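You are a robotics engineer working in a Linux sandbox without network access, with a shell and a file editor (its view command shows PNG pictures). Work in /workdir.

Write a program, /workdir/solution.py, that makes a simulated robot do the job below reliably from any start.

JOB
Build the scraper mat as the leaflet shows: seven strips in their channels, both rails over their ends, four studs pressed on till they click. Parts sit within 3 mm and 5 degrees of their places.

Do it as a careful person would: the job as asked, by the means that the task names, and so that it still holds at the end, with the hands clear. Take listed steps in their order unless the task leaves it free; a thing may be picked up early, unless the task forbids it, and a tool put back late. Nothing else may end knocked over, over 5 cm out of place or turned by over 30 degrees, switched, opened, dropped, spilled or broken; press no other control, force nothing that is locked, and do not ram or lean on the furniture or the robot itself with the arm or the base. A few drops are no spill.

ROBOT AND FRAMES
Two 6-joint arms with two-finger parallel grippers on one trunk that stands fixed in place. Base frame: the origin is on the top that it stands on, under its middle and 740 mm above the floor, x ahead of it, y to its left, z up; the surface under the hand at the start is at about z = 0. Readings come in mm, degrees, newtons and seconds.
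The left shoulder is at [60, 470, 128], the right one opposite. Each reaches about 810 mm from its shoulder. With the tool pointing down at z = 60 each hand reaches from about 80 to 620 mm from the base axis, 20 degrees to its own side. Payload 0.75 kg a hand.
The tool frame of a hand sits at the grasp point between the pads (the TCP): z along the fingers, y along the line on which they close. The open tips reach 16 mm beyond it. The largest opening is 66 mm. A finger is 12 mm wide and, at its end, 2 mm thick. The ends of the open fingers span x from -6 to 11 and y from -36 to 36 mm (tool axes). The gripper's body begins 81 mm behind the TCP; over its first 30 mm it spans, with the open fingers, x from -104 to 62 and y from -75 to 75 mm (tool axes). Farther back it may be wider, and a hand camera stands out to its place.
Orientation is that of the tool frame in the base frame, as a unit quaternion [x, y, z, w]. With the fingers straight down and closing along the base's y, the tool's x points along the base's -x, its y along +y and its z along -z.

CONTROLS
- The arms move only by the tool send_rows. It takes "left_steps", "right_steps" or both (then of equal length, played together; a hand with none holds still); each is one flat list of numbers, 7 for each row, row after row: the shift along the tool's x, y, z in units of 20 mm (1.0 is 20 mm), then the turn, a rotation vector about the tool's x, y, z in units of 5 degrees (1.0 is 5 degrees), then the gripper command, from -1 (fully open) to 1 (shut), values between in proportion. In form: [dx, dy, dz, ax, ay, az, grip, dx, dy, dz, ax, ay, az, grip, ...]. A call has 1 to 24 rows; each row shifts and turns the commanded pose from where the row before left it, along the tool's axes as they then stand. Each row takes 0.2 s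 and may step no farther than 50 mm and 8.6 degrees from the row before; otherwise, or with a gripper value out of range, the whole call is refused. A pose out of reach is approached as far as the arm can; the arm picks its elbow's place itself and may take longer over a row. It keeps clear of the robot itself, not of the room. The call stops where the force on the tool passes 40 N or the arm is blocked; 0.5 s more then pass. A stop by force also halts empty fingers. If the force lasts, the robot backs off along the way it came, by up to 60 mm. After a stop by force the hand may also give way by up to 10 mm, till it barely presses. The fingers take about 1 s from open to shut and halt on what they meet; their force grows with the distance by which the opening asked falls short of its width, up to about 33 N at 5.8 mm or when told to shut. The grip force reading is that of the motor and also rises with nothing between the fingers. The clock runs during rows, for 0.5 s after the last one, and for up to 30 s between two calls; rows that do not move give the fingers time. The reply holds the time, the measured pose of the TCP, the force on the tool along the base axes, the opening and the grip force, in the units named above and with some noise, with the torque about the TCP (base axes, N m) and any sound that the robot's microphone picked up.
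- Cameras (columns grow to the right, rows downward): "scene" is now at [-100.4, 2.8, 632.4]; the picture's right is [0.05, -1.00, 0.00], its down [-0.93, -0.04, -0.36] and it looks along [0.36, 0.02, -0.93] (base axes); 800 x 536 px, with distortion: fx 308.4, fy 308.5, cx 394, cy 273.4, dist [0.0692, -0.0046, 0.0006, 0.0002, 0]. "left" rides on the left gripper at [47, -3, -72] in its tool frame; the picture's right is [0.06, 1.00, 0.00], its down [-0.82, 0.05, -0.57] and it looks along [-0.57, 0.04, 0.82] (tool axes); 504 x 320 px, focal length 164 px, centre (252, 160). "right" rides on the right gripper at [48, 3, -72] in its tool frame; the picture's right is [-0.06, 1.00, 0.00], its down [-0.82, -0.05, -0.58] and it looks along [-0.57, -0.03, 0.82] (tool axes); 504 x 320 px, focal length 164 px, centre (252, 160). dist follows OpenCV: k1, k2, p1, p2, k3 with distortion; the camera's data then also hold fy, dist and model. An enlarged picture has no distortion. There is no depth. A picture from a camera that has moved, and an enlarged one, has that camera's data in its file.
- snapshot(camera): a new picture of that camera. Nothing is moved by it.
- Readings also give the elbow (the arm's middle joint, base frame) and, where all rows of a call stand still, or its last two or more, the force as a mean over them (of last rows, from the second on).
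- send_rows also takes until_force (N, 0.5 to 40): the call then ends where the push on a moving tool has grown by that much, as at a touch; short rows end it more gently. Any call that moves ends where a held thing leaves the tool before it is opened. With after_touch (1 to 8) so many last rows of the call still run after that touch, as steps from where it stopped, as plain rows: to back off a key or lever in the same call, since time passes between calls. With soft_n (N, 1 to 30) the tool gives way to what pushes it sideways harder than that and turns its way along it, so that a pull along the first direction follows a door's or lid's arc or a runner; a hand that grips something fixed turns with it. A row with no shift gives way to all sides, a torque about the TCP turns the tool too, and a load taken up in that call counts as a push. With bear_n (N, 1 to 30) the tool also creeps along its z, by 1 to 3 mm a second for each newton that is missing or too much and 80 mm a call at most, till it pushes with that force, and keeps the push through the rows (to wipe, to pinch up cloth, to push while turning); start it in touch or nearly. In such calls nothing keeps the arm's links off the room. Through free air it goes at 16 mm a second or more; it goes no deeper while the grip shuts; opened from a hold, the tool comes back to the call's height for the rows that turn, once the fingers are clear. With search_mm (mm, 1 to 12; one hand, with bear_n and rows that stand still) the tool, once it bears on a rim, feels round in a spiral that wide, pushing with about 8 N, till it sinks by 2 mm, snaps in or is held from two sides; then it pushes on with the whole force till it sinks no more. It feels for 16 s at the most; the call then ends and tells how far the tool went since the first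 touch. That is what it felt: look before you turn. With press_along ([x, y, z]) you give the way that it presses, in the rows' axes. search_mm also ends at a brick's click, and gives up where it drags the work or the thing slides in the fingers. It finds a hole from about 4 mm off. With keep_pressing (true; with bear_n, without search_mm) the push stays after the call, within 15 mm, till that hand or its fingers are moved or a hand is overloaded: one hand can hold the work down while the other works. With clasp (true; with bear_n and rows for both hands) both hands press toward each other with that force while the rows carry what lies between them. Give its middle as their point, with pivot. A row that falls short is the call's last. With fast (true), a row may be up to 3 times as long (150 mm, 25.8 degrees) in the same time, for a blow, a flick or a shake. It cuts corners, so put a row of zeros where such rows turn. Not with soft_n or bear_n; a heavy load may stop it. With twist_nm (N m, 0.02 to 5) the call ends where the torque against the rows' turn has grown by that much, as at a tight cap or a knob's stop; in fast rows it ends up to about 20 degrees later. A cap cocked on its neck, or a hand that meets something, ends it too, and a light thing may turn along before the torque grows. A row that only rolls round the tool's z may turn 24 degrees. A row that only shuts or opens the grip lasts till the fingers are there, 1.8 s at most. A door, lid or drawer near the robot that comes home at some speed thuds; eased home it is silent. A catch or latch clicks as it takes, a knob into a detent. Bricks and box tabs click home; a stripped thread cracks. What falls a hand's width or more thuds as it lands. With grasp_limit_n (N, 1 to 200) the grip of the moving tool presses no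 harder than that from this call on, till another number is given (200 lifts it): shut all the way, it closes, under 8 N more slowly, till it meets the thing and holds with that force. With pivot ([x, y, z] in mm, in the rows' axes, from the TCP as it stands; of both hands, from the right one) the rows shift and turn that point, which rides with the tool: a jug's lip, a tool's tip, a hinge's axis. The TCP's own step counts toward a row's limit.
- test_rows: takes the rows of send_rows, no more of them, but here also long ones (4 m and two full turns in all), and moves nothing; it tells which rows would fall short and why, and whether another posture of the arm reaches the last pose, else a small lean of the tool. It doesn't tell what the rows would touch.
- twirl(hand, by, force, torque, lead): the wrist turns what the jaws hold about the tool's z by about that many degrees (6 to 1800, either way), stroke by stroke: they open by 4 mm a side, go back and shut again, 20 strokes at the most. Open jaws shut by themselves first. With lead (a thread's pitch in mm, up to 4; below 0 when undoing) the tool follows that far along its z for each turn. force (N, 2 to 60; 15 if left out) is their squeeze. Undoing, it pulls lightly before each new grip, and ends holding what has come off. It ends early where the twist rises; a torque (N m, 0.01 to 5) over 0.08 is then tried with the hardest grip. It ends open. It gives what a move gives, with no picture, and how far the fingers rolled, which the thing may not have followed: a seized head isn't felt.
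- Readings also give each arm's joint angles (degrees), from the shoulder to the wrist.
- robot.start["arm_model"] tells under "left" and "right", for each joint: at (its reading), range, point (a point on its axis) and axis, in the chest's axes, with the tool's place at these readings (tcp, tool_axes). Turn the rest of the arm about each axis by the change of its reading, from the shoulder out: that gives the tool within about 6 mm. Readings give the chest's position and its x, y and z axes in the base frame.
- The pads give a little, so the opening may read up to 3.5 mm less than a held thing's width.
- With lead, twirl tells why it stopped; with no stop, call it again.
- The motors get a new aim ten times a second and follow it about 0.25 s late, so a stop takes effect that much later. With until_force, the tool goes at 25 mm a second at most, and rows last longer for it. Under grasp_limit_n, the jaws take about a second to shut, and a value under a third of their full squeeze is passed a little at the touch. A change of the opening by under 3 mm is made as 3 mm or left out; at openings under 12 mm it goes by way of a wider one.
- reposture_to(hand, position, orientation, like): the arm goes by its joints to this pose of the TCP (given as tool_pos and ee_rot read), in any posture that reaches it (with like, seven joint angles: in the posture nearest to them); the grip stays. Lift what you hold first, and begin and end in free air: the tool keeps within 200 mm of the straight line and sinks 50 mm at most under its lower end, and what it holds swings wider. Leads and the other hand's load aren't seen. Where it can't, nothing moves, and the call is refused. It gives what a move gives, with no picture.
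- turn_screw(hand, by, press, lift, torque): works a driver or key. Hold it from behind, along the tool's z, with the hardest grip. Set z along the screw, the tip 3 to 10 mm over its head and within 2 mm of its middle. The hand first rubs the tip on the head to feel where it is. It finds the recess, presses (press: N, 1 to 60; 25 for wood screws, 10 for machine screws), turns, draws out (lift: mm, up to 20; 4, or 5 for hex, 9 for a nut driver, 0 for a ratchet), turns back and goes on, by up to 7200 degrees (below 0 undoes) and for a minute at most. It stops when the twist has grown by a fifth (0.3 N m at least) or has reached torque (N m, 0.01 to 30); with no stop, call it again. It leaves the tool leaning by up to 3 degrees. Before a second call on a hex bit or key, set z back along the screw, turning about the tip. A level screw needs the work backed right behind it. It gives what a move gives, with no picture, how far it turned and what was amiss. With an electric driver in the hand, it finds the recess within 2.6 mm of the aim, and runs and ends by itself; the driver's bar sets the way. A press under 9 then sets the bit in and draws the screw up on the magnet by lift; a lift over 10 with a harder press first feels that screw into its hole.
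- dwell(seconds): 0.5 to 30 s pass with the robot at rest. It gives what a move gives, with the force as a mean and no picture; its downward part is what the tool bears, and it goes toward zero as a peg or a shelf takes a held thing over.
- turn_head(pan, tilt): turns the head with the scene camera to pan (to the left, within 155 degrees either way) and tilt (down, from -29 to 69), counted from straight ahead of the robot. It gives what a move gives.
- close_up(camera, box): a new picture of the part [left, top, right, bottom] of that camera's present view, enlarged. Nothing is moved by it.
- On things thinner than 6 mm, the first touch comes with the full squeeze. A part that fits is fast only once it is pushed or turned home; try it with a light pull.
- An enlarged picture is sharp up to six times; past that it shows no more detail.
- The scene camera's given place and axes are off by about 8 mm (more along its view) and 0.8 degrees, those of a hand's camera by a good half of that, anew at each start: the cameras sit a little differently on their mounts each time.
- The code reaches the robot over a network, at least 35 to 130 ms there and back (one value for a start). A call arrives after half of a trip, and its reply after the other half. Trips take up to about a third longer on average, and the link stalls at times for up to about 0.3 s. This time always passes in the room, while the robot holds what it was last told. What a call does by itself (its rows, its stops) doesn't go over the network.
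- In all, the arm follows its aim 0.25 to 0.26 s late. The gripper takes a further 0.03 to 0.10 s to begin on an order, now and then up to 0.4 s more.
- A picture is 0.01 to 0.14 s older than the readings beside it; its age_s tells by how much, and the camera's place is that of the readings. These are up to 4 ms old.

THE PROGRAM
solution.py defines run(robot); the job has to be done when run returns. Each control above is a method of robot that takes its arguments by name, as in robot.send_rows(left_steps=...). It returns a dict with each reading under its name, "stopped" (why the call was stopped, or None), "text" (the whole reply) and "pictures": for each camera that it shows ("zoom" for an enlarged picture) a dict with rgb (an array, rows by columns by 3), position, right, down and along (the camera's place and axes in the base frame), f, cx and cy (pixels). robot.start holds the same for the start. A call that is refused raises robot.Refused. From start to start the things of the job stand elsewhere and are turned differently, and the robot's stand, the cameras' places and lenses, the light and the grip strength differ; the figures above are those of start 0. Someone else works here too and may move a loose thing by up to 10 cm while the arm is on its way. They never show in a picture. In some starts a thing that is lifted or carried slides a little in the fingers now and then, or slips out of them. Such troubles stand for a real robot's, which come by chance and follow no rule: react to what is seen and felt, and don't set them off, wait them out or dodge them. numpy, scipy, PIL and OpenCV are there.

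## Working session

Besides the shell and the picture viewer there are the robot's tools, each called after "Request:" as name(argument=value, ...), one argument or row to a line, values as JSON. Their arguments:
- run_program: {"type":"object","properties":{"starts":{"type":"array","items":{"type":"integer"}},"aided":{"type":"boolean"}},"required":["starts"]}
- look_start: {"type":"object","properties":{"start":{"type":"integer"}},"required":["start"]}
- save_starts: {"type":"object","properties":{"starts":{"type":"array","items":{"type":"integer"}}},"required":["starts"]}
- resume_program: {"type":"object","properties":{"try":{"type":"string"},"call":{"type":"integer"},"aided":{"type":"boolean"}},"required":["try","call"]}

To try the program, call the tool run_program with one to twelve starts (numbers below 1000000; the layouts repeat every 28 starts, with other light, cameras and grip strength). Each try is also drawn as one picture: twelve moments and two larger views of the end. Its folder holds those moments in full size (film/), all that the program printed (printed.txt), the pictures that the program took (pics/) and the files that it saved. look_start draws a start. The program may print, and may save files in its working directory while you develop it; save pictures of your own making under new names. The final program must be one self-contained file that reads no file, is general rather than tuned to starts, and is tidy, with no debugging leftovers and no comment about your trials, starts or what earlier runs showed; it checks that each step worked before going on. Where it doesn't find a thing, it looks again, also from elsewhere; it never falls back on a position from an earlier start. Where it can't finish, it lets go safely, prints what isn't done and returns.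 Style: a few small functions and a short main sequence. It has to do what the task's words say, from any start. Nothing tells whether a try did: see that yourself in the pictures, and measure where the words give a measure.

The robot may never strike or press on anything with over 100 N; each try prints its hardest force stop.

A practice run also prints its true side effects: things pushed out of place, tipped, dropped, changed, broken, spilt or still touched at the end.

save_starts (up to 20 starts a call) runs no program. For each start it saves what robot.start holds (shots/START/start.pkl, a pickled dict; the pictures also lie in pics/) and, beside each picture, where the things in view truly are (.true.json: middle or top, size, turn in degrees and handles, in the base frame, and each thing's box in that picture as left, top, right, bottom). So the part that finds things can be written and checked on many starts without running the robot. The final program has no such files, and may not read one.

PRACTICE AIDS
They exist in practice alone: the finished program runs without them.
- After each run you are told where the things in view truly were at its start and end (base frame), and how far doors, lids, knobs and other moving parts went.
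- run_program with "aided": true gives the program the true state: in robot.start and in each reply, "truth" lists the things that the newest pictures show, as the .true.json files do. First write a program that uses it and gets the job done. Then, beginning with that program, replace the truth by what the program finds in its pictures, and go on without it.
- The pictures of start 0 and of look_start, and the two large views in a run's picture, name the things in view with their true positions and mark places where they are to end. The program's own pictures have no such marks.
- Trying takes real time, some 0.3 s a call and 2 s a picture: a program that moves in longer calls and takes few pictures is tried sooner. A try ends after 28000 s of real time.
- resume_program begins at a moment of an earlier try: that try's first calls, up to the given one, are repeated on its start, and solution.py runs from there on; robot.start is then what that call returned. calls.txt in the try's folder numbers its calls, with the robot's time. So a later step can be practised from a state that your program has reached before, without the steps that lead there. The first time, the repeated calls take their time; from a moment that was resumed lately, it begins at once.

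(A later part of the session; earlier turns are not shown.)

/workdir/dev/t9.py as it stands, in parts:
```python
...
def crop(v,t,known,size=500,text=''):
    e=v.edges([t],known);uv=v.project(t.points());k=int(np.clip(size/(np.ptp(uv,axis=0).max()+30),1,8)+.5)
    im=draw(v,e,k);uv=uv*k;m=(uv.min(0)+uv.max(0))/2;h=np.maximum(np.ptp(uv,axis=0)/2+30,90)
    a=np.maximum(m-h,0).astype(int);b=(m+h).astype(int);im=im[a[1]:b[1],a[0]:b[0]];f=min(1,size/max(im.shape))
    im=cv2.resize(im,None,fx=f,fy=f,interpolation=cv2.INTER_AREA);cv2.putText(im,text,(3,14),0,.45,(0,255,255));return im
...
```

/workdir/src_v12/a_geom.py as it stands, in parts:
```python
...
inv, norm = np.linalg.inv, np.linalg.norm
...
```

Request:
run_program(
  starts=[520,521,523,524,525,527,529,531,533,535,546,554],
)

```text
start 520: the program ran to its end; ended at 792 s after 656 calls; force stops 0; side effects: none; picture: runs/033_start520/film.png
truly, at the start (base frame, mm): grey felt strip middle [329.0, -162.0, 11.0], turned -97.0 degrees; black brush strip middle [273.0, 287.0, 11.0], turned 87.0 degrees; red felt strip middle [419.0, 414.0, 11.0], turned 85.0 degrees; green felt strip middle [524.0, -263.0, 11.0], turned 102.0 degrees; red felt strip middle [338.0, -87.0, 11.0], turned -91.0 degrees; black brush strip middle [340.0, 465.0, 11.0], turned -90.0 degrees; grey felt strip middle [421.0, 348.0, 11.0], turned -94.0 degrees; locking rail middle [349.0, 554.0, 4.0], turned 169.0 degrees; locking rail middle [147.0, -94.0, 4.0], turned 102.0 degrees; yellow press stud middle [473.0, -144.0, 6.0], turned 80.0 degrees; yellow press stud middle [318.0, -240.0, 6.0], turned -80.0 degrees; yellow press stud middle [558.0, -175.0, 6.0], turned -91.0 degrees; yellow press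 stud middle [225.0, -309.0, 6.0], turned -40.0 degrees; rubber mat bed middle [345.0, 100.0, 14.0], turned -90.0 degrees; leaflet middle [617.0, 81.0, 133.0], turned -89.0 degrees
truly, at the end (base frame, mm): grey felt strip middle [344.0, -7.0, 16.0], turned -90.0 degrees; black brush strip middle [344.0, 29.0, 16.0], turned 90.0 degrees; red felt strip middle [345.0, 137.0, 16.0], turned 90.0 degrees; green felt strip middle [345.0, 101.0, 16.0], turned -90.0 degrees; red felt strip middle [344.0, 65.0, 16.0], turned 90.0 degrees; black brush strip middle [344.0, 173.0, 16.0], turned -90.0 degrees; grey felt strip middle [344.0, 209.0, 16.0], turned -90.0 degrees; locking rail middle [236.0, 100.0, 16.0], turned 90.0 degrees; locking rail middle [453.0, 100.0, 16.0], turned 90.0 degrees; yellow press stud middle [453.0, -37.0, 26.0], turned 80.0 degrees; yellow press stud middle [237.0, 239.0, 26.0], turned -109.0 degrees; yellow press stud middle [237.0, -37.0, 26.0], turned 108.0 degrees; yellow press stud middle [453.0, 239.0, 26.0], turned -101.0 degrees
rail: stopped in row 11 (left hand): the held thing left the tool; the commanded pose is now the measured one
The mat is built.

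start 521: the program ran to its end; ended at 778 s after 616 calls; force stops 0; side effects: none; picture: runs/033_start521/film.png
truly, at the start (base frame, mm): grey felt strip middle [383.0, -161.0, 11.0], turned -95.0 degrees; black brush strip middle [365.0, 290.0, 11.0], turned -88.0 degrees; red felt strip middle [364.0, 408.0, 11.0], turned -94.0 degrees; green felt strip middle [380.0, -217.0, 11.0], turned -88.0 degrees; red felt strip middle [264.0, -100.0, 11.0], turned -88.0 degrees; black brush strip middle [389.0, 473.0, 11.0], turned -86.0 degrees; grey felt strip middle [394.0, 348.0, 11.0], turned -88.0 degrees; locking rail middle [399.0, 562.0, 4.0], turned -15.0 degrees; locking rail middle [366.0, -458.0, 4.0], turned 6.0 degrees; yellow press stud middle [229.0, -284.0, 6.0], turned 122.0 degrees; yellow press stud middle [166.0, -303.0, 6.0], turned 163.0 degrees; yellow press stud middle [156.0, -255.0, 6.0], turned -68.0 degrees; yellow press stud middle [96.0, -70.0, 6.0], turned -112.0 degrees; rubber mat bed middle [345.0, 100.0, 14.0], turned -90.0 degrees; leaflet middle [617.0, 90.0, 133.0], turned -90.0 degrees
truly, at the end (base frame, mm): grey felt strip middle [344.0, -6.0, 16.0], turned -90.0 degrees; black brush strip middle [344.0, 31.0, 16.0], turned -90.0 degrees; red felt strip middle [344.0, 138.0, 16.0], turned -90.0 degrees; green felt strip middle [345.0, 102.0, 16.0], turned 90.0 degrees; red felt strip middle [345.0, 66.0, 16.0], turned 90.0 degrees; black brush strip middle [344.0, 174.0, 16.0], turned -90.0 degrees; grey felt strip middle [344.0, 210.0, 16.0], turned -90.0 degrees; locking rail middle [453.0, 102.0, 16.0], turned -90.0 degrees; locking rail middle [236.0, 102.0, 16.0], turned 90.0 degrees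; yellow press stud middle [237.0, -36.0, 26.0], turned 124.0 degrees; yellow press stud middle [236.0, 240.0, 26.0], turned -138.0 degrees; yellow press stud middle [453.0, -36.0, 26.0], turned -69.0 degrees; yellow press stud middle [452.0, 240.0, 26.0], turned -21.0 degrees
green: it is no longer there
The mat is built.

start 523: the program ran to its end; ended at 715 s after 607 calls; force stops 0; side effects: none; picture: runs/033_start523/film.png
truly, at the start (base frame, mm): grey felt strip middle [515.0, -322.0, 11.0], turned -85.0 degrees; black brush strip middle [356.0, 277.0, 11.0], turned -89.0 degrees; red felt strip middle [365.0, 519.0, 11.0], turned 92.0 degrees; green felt strip middle [306.0, -547.0, 11.0], turned -120.0 degrees; red felt strip middle [362.0, -193.0, 11.0], turned -96.0 degrees; black brush strip middle [260.0, 338.0, 11.0], turned -90.0 degrees; grey felt strip middle [338.0, 204.0, 11.0], turned -92.0 degrees; locking rail middle [391.0, 413.0, 4.0], turned -2.0 degrees; locking rail middle [377.0, -417.0, 4.0], turned 1.0 degrees; yellow press stud middle [380.0, -264.0, 6.0], turned -72.0 degrees; yellow press stud middle [148.0, -174.0, 6.0], turned 51.0 degrees; yellow press stud middle [576.0, -179.0, 6.0], turned -90.0 degrees; yellow press stud middle [182.0, -120.0, 6.0], turned 134.0 degrees; rubber mat bed middle [345.0, 0.0, 14.0], turned -90.0 degrees; leaflet middle [600.0, 83.0, 133.0], turned -90.0 degrees
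truly, at the end (base frame, mm): grey felt strip middle [341.0, -110.0, 16.0], turned -91.0 degrees; black brush strip middle [342.0, -74.0, 16.0], turned 89.0 degrees; red felt strip middle [343.0, 34.0, 16.0], turned 89.0 degrees; green felt strip middle [343.0, -2.0, 16.0], turned -91.0 degrees; red felt strip middle [342.0, -38.0, 16.0], turned -91.0 degrees; black brush strip middle [343.0, 70.0, 16.0], turned -91.0 degrees; grey felt strip middle [344.0, 106.0, 16.0], turned -91.0 degrees; locking rail middle [234.0, 0.0, 16.0], turned -91.0 degrees; locking rail middle [451.0, -3.0, 16.0], turned -91.0 degrees; yellow press stud middle [237.0, 137.0, 26.0], turned -39.0 degrees; yellow press stud middle [449.0, -141.0, 26.0], turned 49.0 degrees; yellow press stud middle [233.0, -138.0, 26.0], turned 87.0 degrees; yellow press stud middle [453.0, 135.0, 26.0], turned 164.0 degrees
The mat is built.

start 524: the program ran to its end; ended at 735 s after 561 calls; force stops 0; side effects: none; picture: runs/033_start524/film.png
truly, at the start (base frame, mm): grey felt strip middle [303.0, -159.0, 11.0], turned -86.0 degrees; black brush strip middle [239.0, 285.0, 11.0], turned -91.0 degrees; red felt strip middle [286.0, 409.0, 11.0], turned -83.0 degrees; green felt strip middle [332.0, -227.0, 11.0], turned -89.0 degrees; red felt strip middle [166.0, -106.0, 11.0], turned -93.0 degrees; black brush strip middle [290.0, 465.0, 11.0], turned -90.0 degrees; grey felt strip middle [249.0, 350.0, 11.0], turned -87.0 degrees; locking rail middle [398.0, 602.0, 4.0], turned 145.0 degrees; locking rail middle [402.0, -311.0, 4.0], turned 180.0 degrees; yellow press stud middle [103.0, -20.0, 6.0], turned 87.0 degrees; yellow press stud middle [437.0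, -91.0, 6.0], turned 8.0 degrees; yellow press stud middle [96.0, -251.0, 6.0], turned -143.0 degrees; yellow press stud middle [214.0, -273.0, 6.0], turned 153.0 degrees; rubber mat bed middle [295.0, 100.0, 14.0], turned -90.0 degrees; leaflet middle [572.0, 122.0, 133.0], turned -90.0 degrees
truly, at the end (base frame, mm): grey felt strip middle [295.0, -6.0, 16.0], turned -90.0 degrees; black brush strip middle [295.0, 30.0, 16.0], turned -90.0 degrees; red felt strip middle [295.0, 139.0, 16.0], turned -90.0 degrees; green felt strip middle [296.0, 102.0, 16.0], turned 90.0 degrees; red felt strip middle [295.0, 66.0, 16.0], turned 90.0 degrees; black brush strip middle [294.0, 174.0, 16.0], turned -90.0 degrees; grey felt strip middle [294.0, 211.0, 16.0], turned -90.0 degrees; locking rail middle [403.0, 102.0, 16.0], turned 90.0 degrees; locking rail middle [187.0, 102.0, 16.0], turned -90.0 degrees; yellow press stud middle [403.0, 240.0, 26.0], turned 55.0 degrees; yellow press stud middle [187.0, -36.0, 26.0], turned 12.0 degrees; yellow press stud middle [403.0, -36.0, 26.0], turned 156.0 degrees; yellow press stud middle [187.0, 240.0, 26.0], turned 148.0 degrees
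The mat is built.

start 525: the program ran to its end; ended at 796 s after 625 calls; force stops 0; side effects: none; picture: runs/033_start525/film.png
truly, at the start (base frame, mm): grey felt strip middle [528.0, -216.0, 11.0], turned 91.0 degrees; black brush strip middle [206.0, 258.0, 11.0], turned 92.0 degrees; red felt strip middle [363.0, 363.0, 11.0], turned -92.0 degrees; green felt strip middle [340.0, -260.0, 11.0], turned -90.0 degrees; red felt strip middle [350.0, -170.0, 11.0], turned -92.0 degrees; black brush strip middle [372.0, 426.0, 11.0], turned -91.0 degrees; grey felt strip middle [353.0, 307.0, 11.0], turned -92.0 degrees; locking rail middle [295.0, 530.0, 4.0], turned -17.0 degrees; locking rail middle [300.0, -470.0, 4.0], turned 132.0 degrees; yellow press stud middle [328.0, -214.0, 6.0], turned -82.0 degrees; yellow press stud middle [132.0, -32.0, 6.0], turned -155.0 degrees; yellow press stud middle [102.0, -170.0, 6.0], turned -156.0 degrees; yellow press stud middle [471.0, -321.0, 6.0], turned -112.0 degrees; rubber mat bed middle [345.0, 50.0, 14.0], turned -90.0 degrees; leaflet middle [598.0, 33.0, 133.0], turned -86.0 degrees
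truly, at the end (base frame, mm): grey felt strip middle [345.0, -58.0, 16.0], turned 90.0 degrees; black brush strip middle [345.0, -21.0, 16.0], turned -90.0 degrees; red felt strip middle [345.0, 86.0, 16.0], turned -90.0 degrees; green felt strip middle [346.0, 51.0, 16.0], turned 90.0 degrees; red felt strip middle [345.0, 15.0, 16.0], turned 90.0 degrees; black brush strip middle [345.0, 122.0, 16.0], turned -90.0 degrees; grey felt strip middle [345.0, 159.0, 16.0], turned -90.0 degrees; locking rail middle [453.0, 50.0, 16.0], turned -90.0 degrees; locking rail middle [237.0, 50.0, 16.0], turned -90.0 degrees; yellow press stud middle [453.0, -87.0, 26.0], turned -82.0 degrees; yellow press stud middle [453.0, 189.0, 26.0], turned 105.0 degrees; yellow press stud middle [237.0, -88.0, 26.0], turned 174.0 degrees; yellow press stud middle [237.0, 188.0, 26.0], turned -148.0 degrees
red: stopped in row 7 (right hand): the held thing left the tool; the commanded pose is now the measured one
The mat is built.

start 527: the program ran to its end; ended at 871 s after 709 calls; force stops 0; side effects: none; picture: runs/033_start527/film.png
truly, at the start (base frame, mm): grey felt strip middle [340.0, -155.0, 11.0], turned -90.0 degrees; black brush strip middle [236.0, 306.0, 11.0], turned -94.0 degrees; red felt strip middle [328.0, 397.0, 11.0], turned 92.0 degrees; green felt strip middle [609.0, -272.0, 11.0], turned -36.0 degrees; red felt strip middle [382.0, -96.0, 11.0], turned -83.0 degrees; black brush strip middle [408.0, 467.0, 11.0], turned -78.0 degrees; grey felt strip middle [340.0, 355.0, 11.0], turned -90.0 degrees; locking rail middle [409.0, 626.0, 4.0], turned 32.0 degrees; locking rail middle [108.0, -169.0, 4.0], turned -92.0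 degrees; yellow press stud middle [187.0, -26.0, 6.0], turned 30.0 degrees; yellow press stud middle [361.0, -223.0, 6.0], turned 129.0 degrees; yellow press stud middle [329.0, -381.0, 6.0], turned 159.0 degrees; yellow press stud middle [353.0, -296.0, 6.0], turned 65.0 degrees; rubber mat bed middle [345.0, 100.0, 14.0], turned -90.0 degrees; leaflet middle [602.0, 163.0, 133.0], turned -88.0 degrees
truly, at the end (base frame, mm): grey felt strip middle [345.0, -6.0, 16.0], turned -90.0 degrees; black brush strip middle [345.0, 30.0, 16.0], turned -90.0 degrees; red felt strip middle [345.0, 138.0, 16.0], turned 90.0 degrees; green felt strip middle [345.0, 102.0, 16.0], turned 90.0 degrees; red felt strip middle [345.0, 66.0, 16.0], turned 90.0 degrees; black brush strip middle [344.0, 174.0, 16.0], turned -90.0 degrees; grey felt strip middle [344.0, 210.0, 16.0], turned -90.0 degrees; locking rail middle [453.0, 103.0, 16.0], turned -90.0 degrees; locking rail middle [237.0, 102.0, 16.0], turned -90.0 degrees; yellow press stud middle [453.0, 240.0, 26.0], turned -29.0 degrees; yellow press stud middle [237.0, -36.0, 26.0], turned 144.0 degrees; yellow press stud middle [453.0, -36.0, 26.0], turned -136.0 degrees; yellow press stud middle [237.0, 240.0, 26.0], turned 152.0 degrees
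grey: the hand's camera doesn't show what it should
stud: the grasp has missed
The mat is built.

start 529: the program ran to its end; ended at 830 s after 675 calls; force stops 0; side effects: none; picture: runs/033_start529/film.png
truly, at the start (base frame, mm): grey felt strip middle [330.0, -240.0, 11.0], turned -90.0 degrees; black brush strip middle [307.0, 188.0, 11.0], turned -88.0 degrees; red felt strip middle [246.0, 302.0, 11.0], turned 89.0 degrees; green felt strip middle [350.0, -324.0, 11.0], turned 87.0 degrees; red felt strip middle [341.0, -190.0, 11.0], turned -93.0 degrees; black brush strip middle [443.0, 374.0, 11.0], turned -92.0 degrees; grey felt strip middle [328.0, 249.0, 11.0], turned -94.0 degrees; locking rail middle [313.0, 477.0, 4.0], turned -15.0 degrees; locking rail middle [483.0, -413.0, 4.0], turned -8.0 degrees; yellow press stud middle [182.0, -320.0, 6.0], turned 115.0 degrees; yellow press stud middle [503.0, -136.0, 6.0], turned 92.0 degrees; yellow press stud middle [555.0, -270.0, 6.0], turned -93.0 degrees; yellow press stud middle [620.0, -289.0, 6.0], turned -135.0 degrees; rubber mat bed middle [345.0, 0.0, 14.0], turned -90.0 degrees; leaflet middle [629.0, 0.0, 133.0], turned -90.0 degrees
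truly, at the end (base frame, mm): grey felt strip middle [345.0, -108.0, 16.0], turned -90.0 degrees; black brush strip middle [345.0, -72.0, 16.0], turned 90.0 degrees; red felt strip middle [345.0, 36.0, 16.0], turned 90.0 degrees; green felt strip middle [346.0, 0.0, 16.0], turned 90.0 degrees; red felt strip middle [344.0, -36.0, 16.0], turned -90.0 degrees; black brush strip middle [344.0, 72.0, 16.0], turned -90.0 degrees; grey felt strip middle [344.0, 108.0, 16.0], turned -90.0 degrees; locking rail middle [237.0, 0.0, 16.0], turned -90.0 degrees; locking rail middle [453.0, 0.0, 16.0], turned 90.0 degrees; yellow press stud middle [453.0, 138.0, 26.0], turned 174.0 degrees; yellow press stud middle [453.0, -138.0, 26.0], turned 48.0 degrees; yellow press stud middle [237.0, 138.0, 26.0], turned -93.0 degrees; yellow press stud middle [237.0, -138.0, 26.0], turned 44.0 degrees
rail: stopped in row 6 (left hand): the held thing left the tool; the commanded pose is now the measured one
The mat is built.

start 531: the program ran to its end; ended at 778 s after 620 calls; force stops 0; side effects: none; picture: runs/033_start531/film.png
truly, at the start (base frame, mm): grey felt strip middle [337.0, -251.0, 11.0], turned -92.0 degrees; black brush strip middle [350.0, 199.0, 11.0], turned -89.0 degrees; red felt strip middle [326.0, 308.0, 11.0], turned -91.0 degrees; green felt strip middle [446.0, -482.0, 11.0], turned -110.0 degrees; red felt strip middle [346.0, -198.0, 11.0], turned -88.0 degrees; black brush strip middle [420.0, 383.0, 11.0], turned 91.0 degrees; grey felt strip middle [339.0, 248.0, 11.0], turned -90.0 degrees; locking rail middle [388.0, 515.0, 4.0], turned 1.0 degrees; locking rail middle [523.0, -334.0, 4.0], turned 179.0 degrees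; yellow press stud middle [332.0, -380.0, 6.0], turned -89.0 degrees; yellow press stud middle [177.0, -270.0, 6.0], turned -32.0 degrees; yellow press stud middle [297.0, -308.0, 6.0], turned -46.0 degrees; yellow press stud middle [190.0, -334.0, 6.0], turned 36.0 degrees; rubber mat bed middle [345.0, 0.0, 14.0], turned -90.0 degrees; leaflet middle [592.0, 66.0, 133.0], turned -90.0 degrees
truly, at the end (base frame, mm): grey felt strip middle [344.0, -110.0, 16.0], turned -90.0 degrees; black brush strip middle [344.0, -74.0, 16.0], turned 90.0 degrees; red felt strip middle [344.0, 35.0, 16.0], turned -90.0 degrees; green felt strip middle [345.0, -1.0, 16.0], turned -90.0 degrees; red felt strip middle [344.0, -37.0, 16.0], turned -90.0 degrees; black brush strip middle [344.0, 71.0, 16.0], turned 90.0 degrees; grey felt strip middle [344.0, 107.0, 16.0], turned -90.0 degrees; locking rail middle [236.0, -1.0, 16.0], turned -90.0 degrees; locking rail middle [453.0, -2.0, 16.0], turned -90.0 degrees; yellow press stud middle [453.0, 137.0, 26.0], turned -27.0 degrees; yellow press stud middle [452.0, -139.0, 26.0], turned -34.0 degrees; yellow press stud middle [237.0, 137.0, 26.0], turned 43.0 degrees; yellow press stud middle [236.0, -139.0, 26.0], turned 37.0 degrees
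The mat is built.

start 533: the program ran to its end; ended at 755 s after 631 calls; force stops 0; side effects: none; picture: runs/033_start533/film.png
truly, at the start (base frame, mm): grey felt strip middle [396.0, -258.0, 11.0], turned -86.0 degrees; black brush strip middle [324.0, 231.0, 11.0], turned -83.0 degrees; red felt strip middle [368.0, 558.0, 11.0], turned 111.0 degrees; green felt strip middle [293.0, -355.0, 11.0], turned -92.0 degrees; red felt strip middle [273.0, -192.0, 11.0], turned -88.0 degrees; black brush strip middle [340.0, 372.0, 11.0], turned -93.0 degrees; grey felt strip middle [361.0, 300.0, 11.0], turned -96.0 degrees; locking rail middle [352.0, 436.0, 4.0], turned -176.0 degrees; locking rail middle [320.0, -473.0, 4.0], turned -16.0 degrees; yellow press stud middle [123.0, -142.0, 6.0], turned -44.0 degrees; yellow press stud middle [588.0, -340.0, 6.0], turned 33.0 degrees; yellow press stud middle [448.0, -195.0, 6.0], turned 63.0 degrees; yellow press stud middle [209.0, -263.0, 6.0], turned 37.0 degrees; rubber mat bed middle [345.0, 0.0, 14.0], turned -90.0 degrees
truly, at the end (base frame, mm): grey felt strip middle [338.0, -112.0, 16.0], turned -91.0 degrees; black brush strip middle [339.0, -77.0, 16.0], turned 89.0 degrees; red felt strip middle [342.0, 32.0, 16.0], turned 89.0 degrees; green felt strip middle [342.0, -5.0, 16.0], turned -91.0 degrees; red felt strip middle [340.0, -41.0, 16.0], turned -91.0 degrees; black brush strip middle [342.0, 68.0, 16.0], turned -91.0 degrees; grey felt strip middle [343.0, 104.0, 16.0], turned -91.0 degrees; locking rail middle [233.0, -2.0, 16.0], turned 89.0 degrees; locking rail middle [448.0, -7.0, 16.0], turned -91.0 degrees; yellow press stud middle [452.0, 131.0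, 26.0], turned 15.0 degrees; yellow press stud middle [236.0, 136.0, 26.0], turned 114.0 degrees; yellow press stud middle [230.0, -140.0, 26.0], turned 31.0 degrees; yellow press stud middle [446.0, -145.0, 26.0], turned 38.0 degrees
The mat is built.

start 535: the program ran to its end; ended at 848 s after 731 calls; force stops 1, the hardest at 40 N; side effects: none; picture: runs/033_start535/film.png
truly, at the start (base frame, mm): grey felt strip middle [332.0, -203.0, 11.0], turned -93.0 degrees; black brush strip middle [228.0, 233.0, 11.0], turned -90.0 degrees; red felt strip middle [315.0, 358.0, 11.0], turned -89.0 degrees; green felt strip middle [340.0, -260.0, 11.0], turned -90.0 degrees; red felt strip middle [281.0, -138.0, 11.0], turned -86.0 degrees; black brush strip middle [362.0, 414.0, 11.0], turned -89.0 degrees; grey felt strip middle [413.0, 303.0, 11.0], turned -86.0 degrees; locking rail middle [365.0, 544.0, 4.0], turned -146.0 degrees; locking rail middle [445.0, -325.0, 4.0], turned -2.0 degrees; yellow press stud middle [573.0, -241.0, 6.0], turned -2.0 degrees; yellow press stud middle [88.0, -231.0, 6.0], turned -138.0 degrees; yellow press stud middle [176.0, -392.0, 6.0], turned -156.0 degrees; yellow press stud middle [503.0, -20.0, 6.0], turned 161.0 degrees; rubber mat bed middle [345.0, 50.0, 14.0], turned -90.0 degrees; leaflet middle [629.0, 50.0, 133.0], turned -90.0 degrees
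truly, at the end (base frame, mm): grey felt strip middle [345.0, -57.0, 16.0], turned -90.0 degrees; black brush strip middle [345.0, -21.0, 16.0], turned -90.0 degrees; red felt strip middle [345.0, 86.0, 16.0], turned -90.0 degrees; green felt strip middle [346.0, 51.0, 16.0], turned 90.0 degrees; red felt strip middle [345.0, 15.0, 16.0], turned 90.0 degrees; black brush strip middle [345.0, 122.0, 16.0], turned -90.0 degrees; grey felt strip middle [345.0, 159.0, 16.0], turned -90.0 degrees; locking rail middle [454.0, 50.0, 16.0], turned 90.0 degrees; locking rail middle [237.0, 50.0, 16.0], turned 90.0 degrees; yellow press stud middle [453.0, -88.0, 26.0], turned 35.0 degrees; yellow press stud middle [453.0, 188.0, 26.0], turned 137.0 degrees; yellow press stud middle [237.0, 188.0, 26.0], turned -64.0 degrees; yellow press stud middle [237.0, -88.0, 26.0], turned -171.0 degrees
red: it is no longer there
rail: stopped in row 5 (left hand): the held thing left the tool; the commanded pose is now the measured one
stud: stopped in row 3 (right hand): the force on the tool passed its limit at 40 N (the readings are from after the stop); the commanded pose is now the measured one
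The mat is built.

start 546: the program ran to its end; ended at 716 s after 554 calls; force stops 0; side effects: none; picture: runs/033_start546/film.png
truly, at the start (base frame, mm): grey felt strip middle [340.0, -155.0, 11.0], turned -90.0 degrees; black brush strip middle [296.0, 307.0, 11.0], turned -98.0 degrees; red felt strip middle [412.0, 512.0, 11.0], turned 89.0 degrees; green felt strip middle [172.0, -157.0, 11.0], turned -6.0 degrees; red felt strip middle [500.0, -66.0, 11.0], turned -179.0 degrees; black brush strip middle [318.0, 468.0, 11.0], turned -88.0 degrees; grey felt strip middle [275.0, 378.0, 11.0], turned -94.0 degrees; locking rail middle [258.0, 575.0, 4.0], turned 177.0 degrees; locking rail middle [360.0, -349.0, 4.0], turned -170.0 degrees; yellow press stud middle [419.0, -97.0, 6.0], turned -145.0 degrees; yellow press stud middle [565.0, -212.0, 6.0], turned -8.0 degrees; yellow press stud middle [266.0, -95.0, 6.0], turned -179.0 degrees; yellow press stud middle [327.0, -244.0, 6.0], turned -100.0 degrees; rubber mat bed middle [345.0, 100.0, 14.0], turned -90.0 degrees; leaflet middle [626.0, 105.0, 133.0], turned -90.0 degrees
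truly, at the end (base frame, mm): grey felt strip middle [347.0, -9.0, 16.0], turned -89.0 degrees; black brush strip middle [346.0, 28.0, 16.0], turned -89.0 degrees; red felt strip middle [346.0, 136.0, 16.0], turned 91.0 degrees; green felt strip middle [346.0, 99.0, 16.0], turned 91.0 degrees; red felt strip middle [347.0, 64.0, 16.0], turned -89.0 degrees; black brush strip middle [344.0, 172.0, 16.0], turned -89.0 degrees; grey felt strip middle [344.0, 208.0, 16.0], turned -89.0 degrees; locking rail middle [454.0, 102.0, 16.0], turned 91.0 degrees; locking rail middle [238.0, 98.0, 16.0], turned -89.0 degrees; yellow press stud middle [456.0, -37.0, 26.0], turned -146.0 degrees; yellow press stud middle [240.0, -40.0, 26.0], turned 26.0 degrees; yellow press stud middle [452.0, 239.0, 26.0], turned -148.0 degrees; yellow press stud middle [236.0, 236.0, 26.0], turned -36.0 degrees
The mat is built.

start 554: the program ran to its end; ended at 732 s after 590 calls; force stops 0; side effects: none; picture: runs/033_start554/film.png
truly, at the start (base frame, mm): grey felt strip middle [350.0, -197.0, 11.0], turned -88.0 degrees; black brush strip middle [305.0, 231.0, 11.0], turned -92.0 degrees; red felt strip middle [417.0, 380.0, 11.0], turned -94.0 degrees; green felt strip middle [337.0, -298.0, 11.0], turned -119.0 degrees; red felt strip middle [283.0, -135.0, 11.0], turned -91.0 degrees; black brush strip middle [416.0, 452.0, 11.0], turned -99.0 degrees; grey felt strip middle [458.0, 321.0, 11.0], turned 89.0 degrees; locking rail middle [439.0, 609.0, 4.0], turned -177.0 degrees; locking rail middle [365.0, -440.0, 4.0], turned -10.0 degrees; yellow press stud middle [146.0, 82.0, 6.0], turned -53.0 degrees; yellow press stud middle [142.0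, -34.0, 6.0], turned -178.0 degrees; yellow press stud middle [593.0, -215.0, 6.0], turned 69.0 degrees; yellow press stud middle [98.0, -94.0, 6.0], turned -125.0 degrees; rubber mat bed middle [345.0, 50.0, 14.0], turned -90.0 degrees; leaflet middle [616.0, 52.0, 133.0], turned -88.0 degrees
truly, at the end (base frame, mm): grey felt strip middle [343.0, -56.0, 16.0], turned -89.0 degrees; black brush strip middle [343.0, -19.0, 16.0], turned 91.0 degrees; red felt strip middle [341.0, 88.0, 16.0], turned -89.0 degrees; green felt strip middle [343.0, 53.0, 16.0], turned 91.0 degrees; red felt strip middle [342.0, 16.0, 16.0], turned 91.0 degrees; black brush strip middle [341.0, 125.0, 16.0], turned -89.0 degrees; grey felt strip middle [341.0, 161.0, 16.0], turned 91.0 degrees; locking rail middle [450.0, 54.0, 16.0], turned 91.0 degrees; locking rail middle [235.0, 52.0, 16.0], turned 91.0 degrees; yellow press stud middle [233.0, 189.0, 26.0], turned -20.0 degrees; yellow press stud middle [449.0, 192.0, 26.0], turned -138.0 degrees; yellow press stud middle [236.0, -87.0, 26.0], turned -111.0 degrees; yellow press stud middle [452.0, -84.0, 26.0], turned -177.0 degrees
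green: stopped in row 6 (left hand): the held thing left the tool; the commanded pose is now the measured one
The mat is built.
```

```bash
cd /workdir
ls runs/033_start533 runs/033_start533/film | head -40
cat > /tmp/meas.py <<'E'
import numpy as np
# per start: 7 strips (x,y,turn), 2 rails (x,y,turn), 4 studs (x,y); order of strips as reported
D={520:([(344,-7,-90),(344,29,90),(345,137,90),(345,101,-90),(344,65,90),(344,173,-90),(344,209,-90)],[(236,100,90),(453,100,90)],[(453,-37),(237,239),(237,-37),(453,239)],(345,100)),
521:([(344,-6,-90),(344,31,-90),(344,138,-90),(345,102,90),(345,66,90),(344,174,-90),(344,210,-90)],[(453,102,-90),(236,102,90)],[(237,-36),(236,240),(453,-36),(452,240)],(345,100)),
523:([(341,-110,-91),(342,-74,89),(343,34,89),(343,-2,-91),(342,-38,-91),(343,70,-91),(344,106,-91)],[(234,0,-91),(451,-3,-91)],[(237,137),(449,-141),(233,-138),(453,135)],(345,0)),
524:([(295,-6,-90),(295,30,-90),(295,139,-90),(296,102,90),(295,66,90),(294,174,-90),(294,211,-90)],[(403,102,90),(187,102,-90)],[(403,240),(187,-36),(403,-36),(187,240)],(295,100)),
525:([(345,-58,90),(345,-21,-90),(345,86,-90),(346,51,90),(345,15,90),(345,122,-90),(345,159,-90)],[(453,50,-90),(237,50,-90)],[(453,-87),(453,189),(237,-88),(237,188)],(345,50)),
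527:([(345,-6,-90),(345,30,-90),(345,138,90),(345,102,90),(345,66,90),(344,174,-90),(344,210,-90)],[(453,103,-90),(237,102,-90)],[(453,240),(237,-36),(453,-36),(237,240)],(345,100)),
529:([(345,-108,-90),(345,-72,90),(345,36,90),(346,0,90),(344,-36,-90),(344,72,-90),(344,108,-90)],[(237,0,-90),(453,0,90)],[(453,138),(453,-138),(237,138),(237,-138)],(345,0)),
531:([(344,-110,-90),(344,-74,90),(344,35,-90),(345,-1,-90),(344,-37,-90),(344,71,90),(344,107,-90)],[(236,-1,-90),(453,-2,-90)],[(453,137),(452,-139),(237,137),(236,-139)],(345,0)),
533:([(338,-112,-91),(339,-77,89),(342,32,89),(342,-5,-91),(340,-41,-91),(342,68,-91),(343,104,-91)],[(233,-2,89),(448,-7,-91)],[(452,131),(236,136),(230,-140),(446,-145)],(345,0)),
535:([(345,-57,-90),(345,-21,-90),(345,86,-90),(346,51,90),(345,15,90),(345,122,-90),(345,159,-90)],[(454,50,90),(237,50,90)],[(453,-88),(453,188),(237,188),(237,-88)],(345,50)),
546:([(347,-9,-89),(346,28,-89),(346,136,91),(346,99,91),(347,64,-89),(344,172,-89),(344,208,-89)],[(454,102,91),(238,98,-89)],[(456,-37),(240,-40),(452,239),(236,236)],(345,100)),
554:([(343,-56,-89),(343,-19,91),(341,88,-89),(343,53,91),(342,16,91),(341,125,-89),(341,161,91)],[(450,54,91),(235,52,91)],[(233,189),(449,192),(236,-87),(452,-84)],(345,50))}
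K=[-3,-2,1,0,-1,2,3]
for s,(st,ra,su,b0) in D.items():
    su=np.array(su,float); c=su.mean(0); nom=np.sign(su-c)*[108,138]; d=su-c
    a=np.arctan2((nom[:,0]*d[:,1]-nom[:,1]*d[:,0]).sum(),(nom*d).sum()); R=np.array([[np.cos(a),-np.sin(a)],[np.sin(a),np.cos(a)]])
    loc=lambda p:(np.array(p[:2],float)-c)@R
    e=[np.linalg.norm(loc(p)-(0,36*k)) for p,k in zip(st,K)]+[np.linalg.norm(abs(loc(p))-(108,0)) for p in ra]+list(np.linalg.norm(d@R-nom,axis=1))
    t=[abs((p[2]-np.degrees(a))%180-90) for p in st+ra]
    print(s,'worst %.1f mm, %.1f deg; bed moved %.1f mm, %.1f deg'%(max(e),max(t),np.linalg.norm(c-b0),np.degrees(a)))
E
python /tmp/meas.py
python - <<'E'
from PIL import Image, ImageDraw
import glob
S=[520,521,523,524,525,527,529,531,533,535,546,554]
W=Image.new('RGB',(4*400,3*268))
for i,s in enumerate(S):
    f=sorted(glob.glob(f'/workdir/runs/033_start{s}/film/*'))
    f=[x for x in f if x.endswith(('png','jpg'))]
    if i==0: print(f)
    im=Image.open(f[11]).convert('RGB'); w,h=im.size
    im=im.crop((int(w*.25),int(h*.15),int(w*.75),int(h*.65))).resize((400,268),Image.LANCZOS)
    ImageDraw.Draw(im).text((4,4),str(s),fill=(255,255,0)); W.paste(im,(i%4*400,i//4*268))
W.save('/tmp/m.png')
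E
```

```text
runs/033_start533:
calls.txt
film
film.png
pics
printed.txt
solution.py

runs/033_start533/film:
00_0s.png
01_30s.png
02_67s.png
03_89s.png
04_125s.png
05_175s.png
06_245s.png
07_347s.png
08_479s.png
09_565s.png
10_663s.png
11_755s.png
520 worst 1.4 mm, 0.0 deg; bed moved 1.0 mm, 0.0 deg
521 worst 1.2 mm, 0.1 deg; bed moved 2.1 mm, 0.1 deg
523 worst 1.1 mm, 0.2 deg; bed moved 2.7 mm, -0.8 deg
524 worst 1.4 mm, 0.0 deg; bed moved 2.0 mm, 0.0 deg
525 worst 1.1 mm, 0.1 deg; bed moved 0.5 mm, 0.1 deg
527 worst 1.0 mm, 0.0 deg; bed moved 2.0 mm, 0.0 deg
529 worst 1.0 mm, 0.0 deg; bed moved 0.0 mm, 0.0 deg
531 worst 1.1 mm, 0.1 deg; bed moved 1.1 mm, -0.1 deg
533 worst 1.1 mm, 0.3 deg; bed moved 6.0 mm, -1.3 deg
535 worst 1.4 mm, 0.0 deg; bed moved 0.0 mm, 0.0 deg
546 worst 1.1 mm, 0.2 deg; bed moved 1.1 mm, 0.8 deg
554 worst 1.2 mm, 0.3 deg; bed moved 3.5 mm, 0.7 deg
['/workdir/runs/033_start520/film/00_0s.png', '/workdir/runs/033_start520/film/01_39s.png', '/workdir/runs/033_start520/film/02_67s.png', '/workdir/runs/033_start520/film/03_102s.png', '/workdir/runs/033_start520/film/04_146s.png', '/workdir/runs/033_start520/film/05_181s.png', '/workdir/runs/033_start520/film/06_253s.png', '/workdir/runs/033_start520/film/07_316s.png', '/workdir/runs/033_start520/film/08_438s.png', '/workdir/runs/033_start520/film/09_613s.png', '/workdir/runs/033_start520/film/10_681s.png', '/workdir/runs/033_start520/film/11_792s.png']
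```

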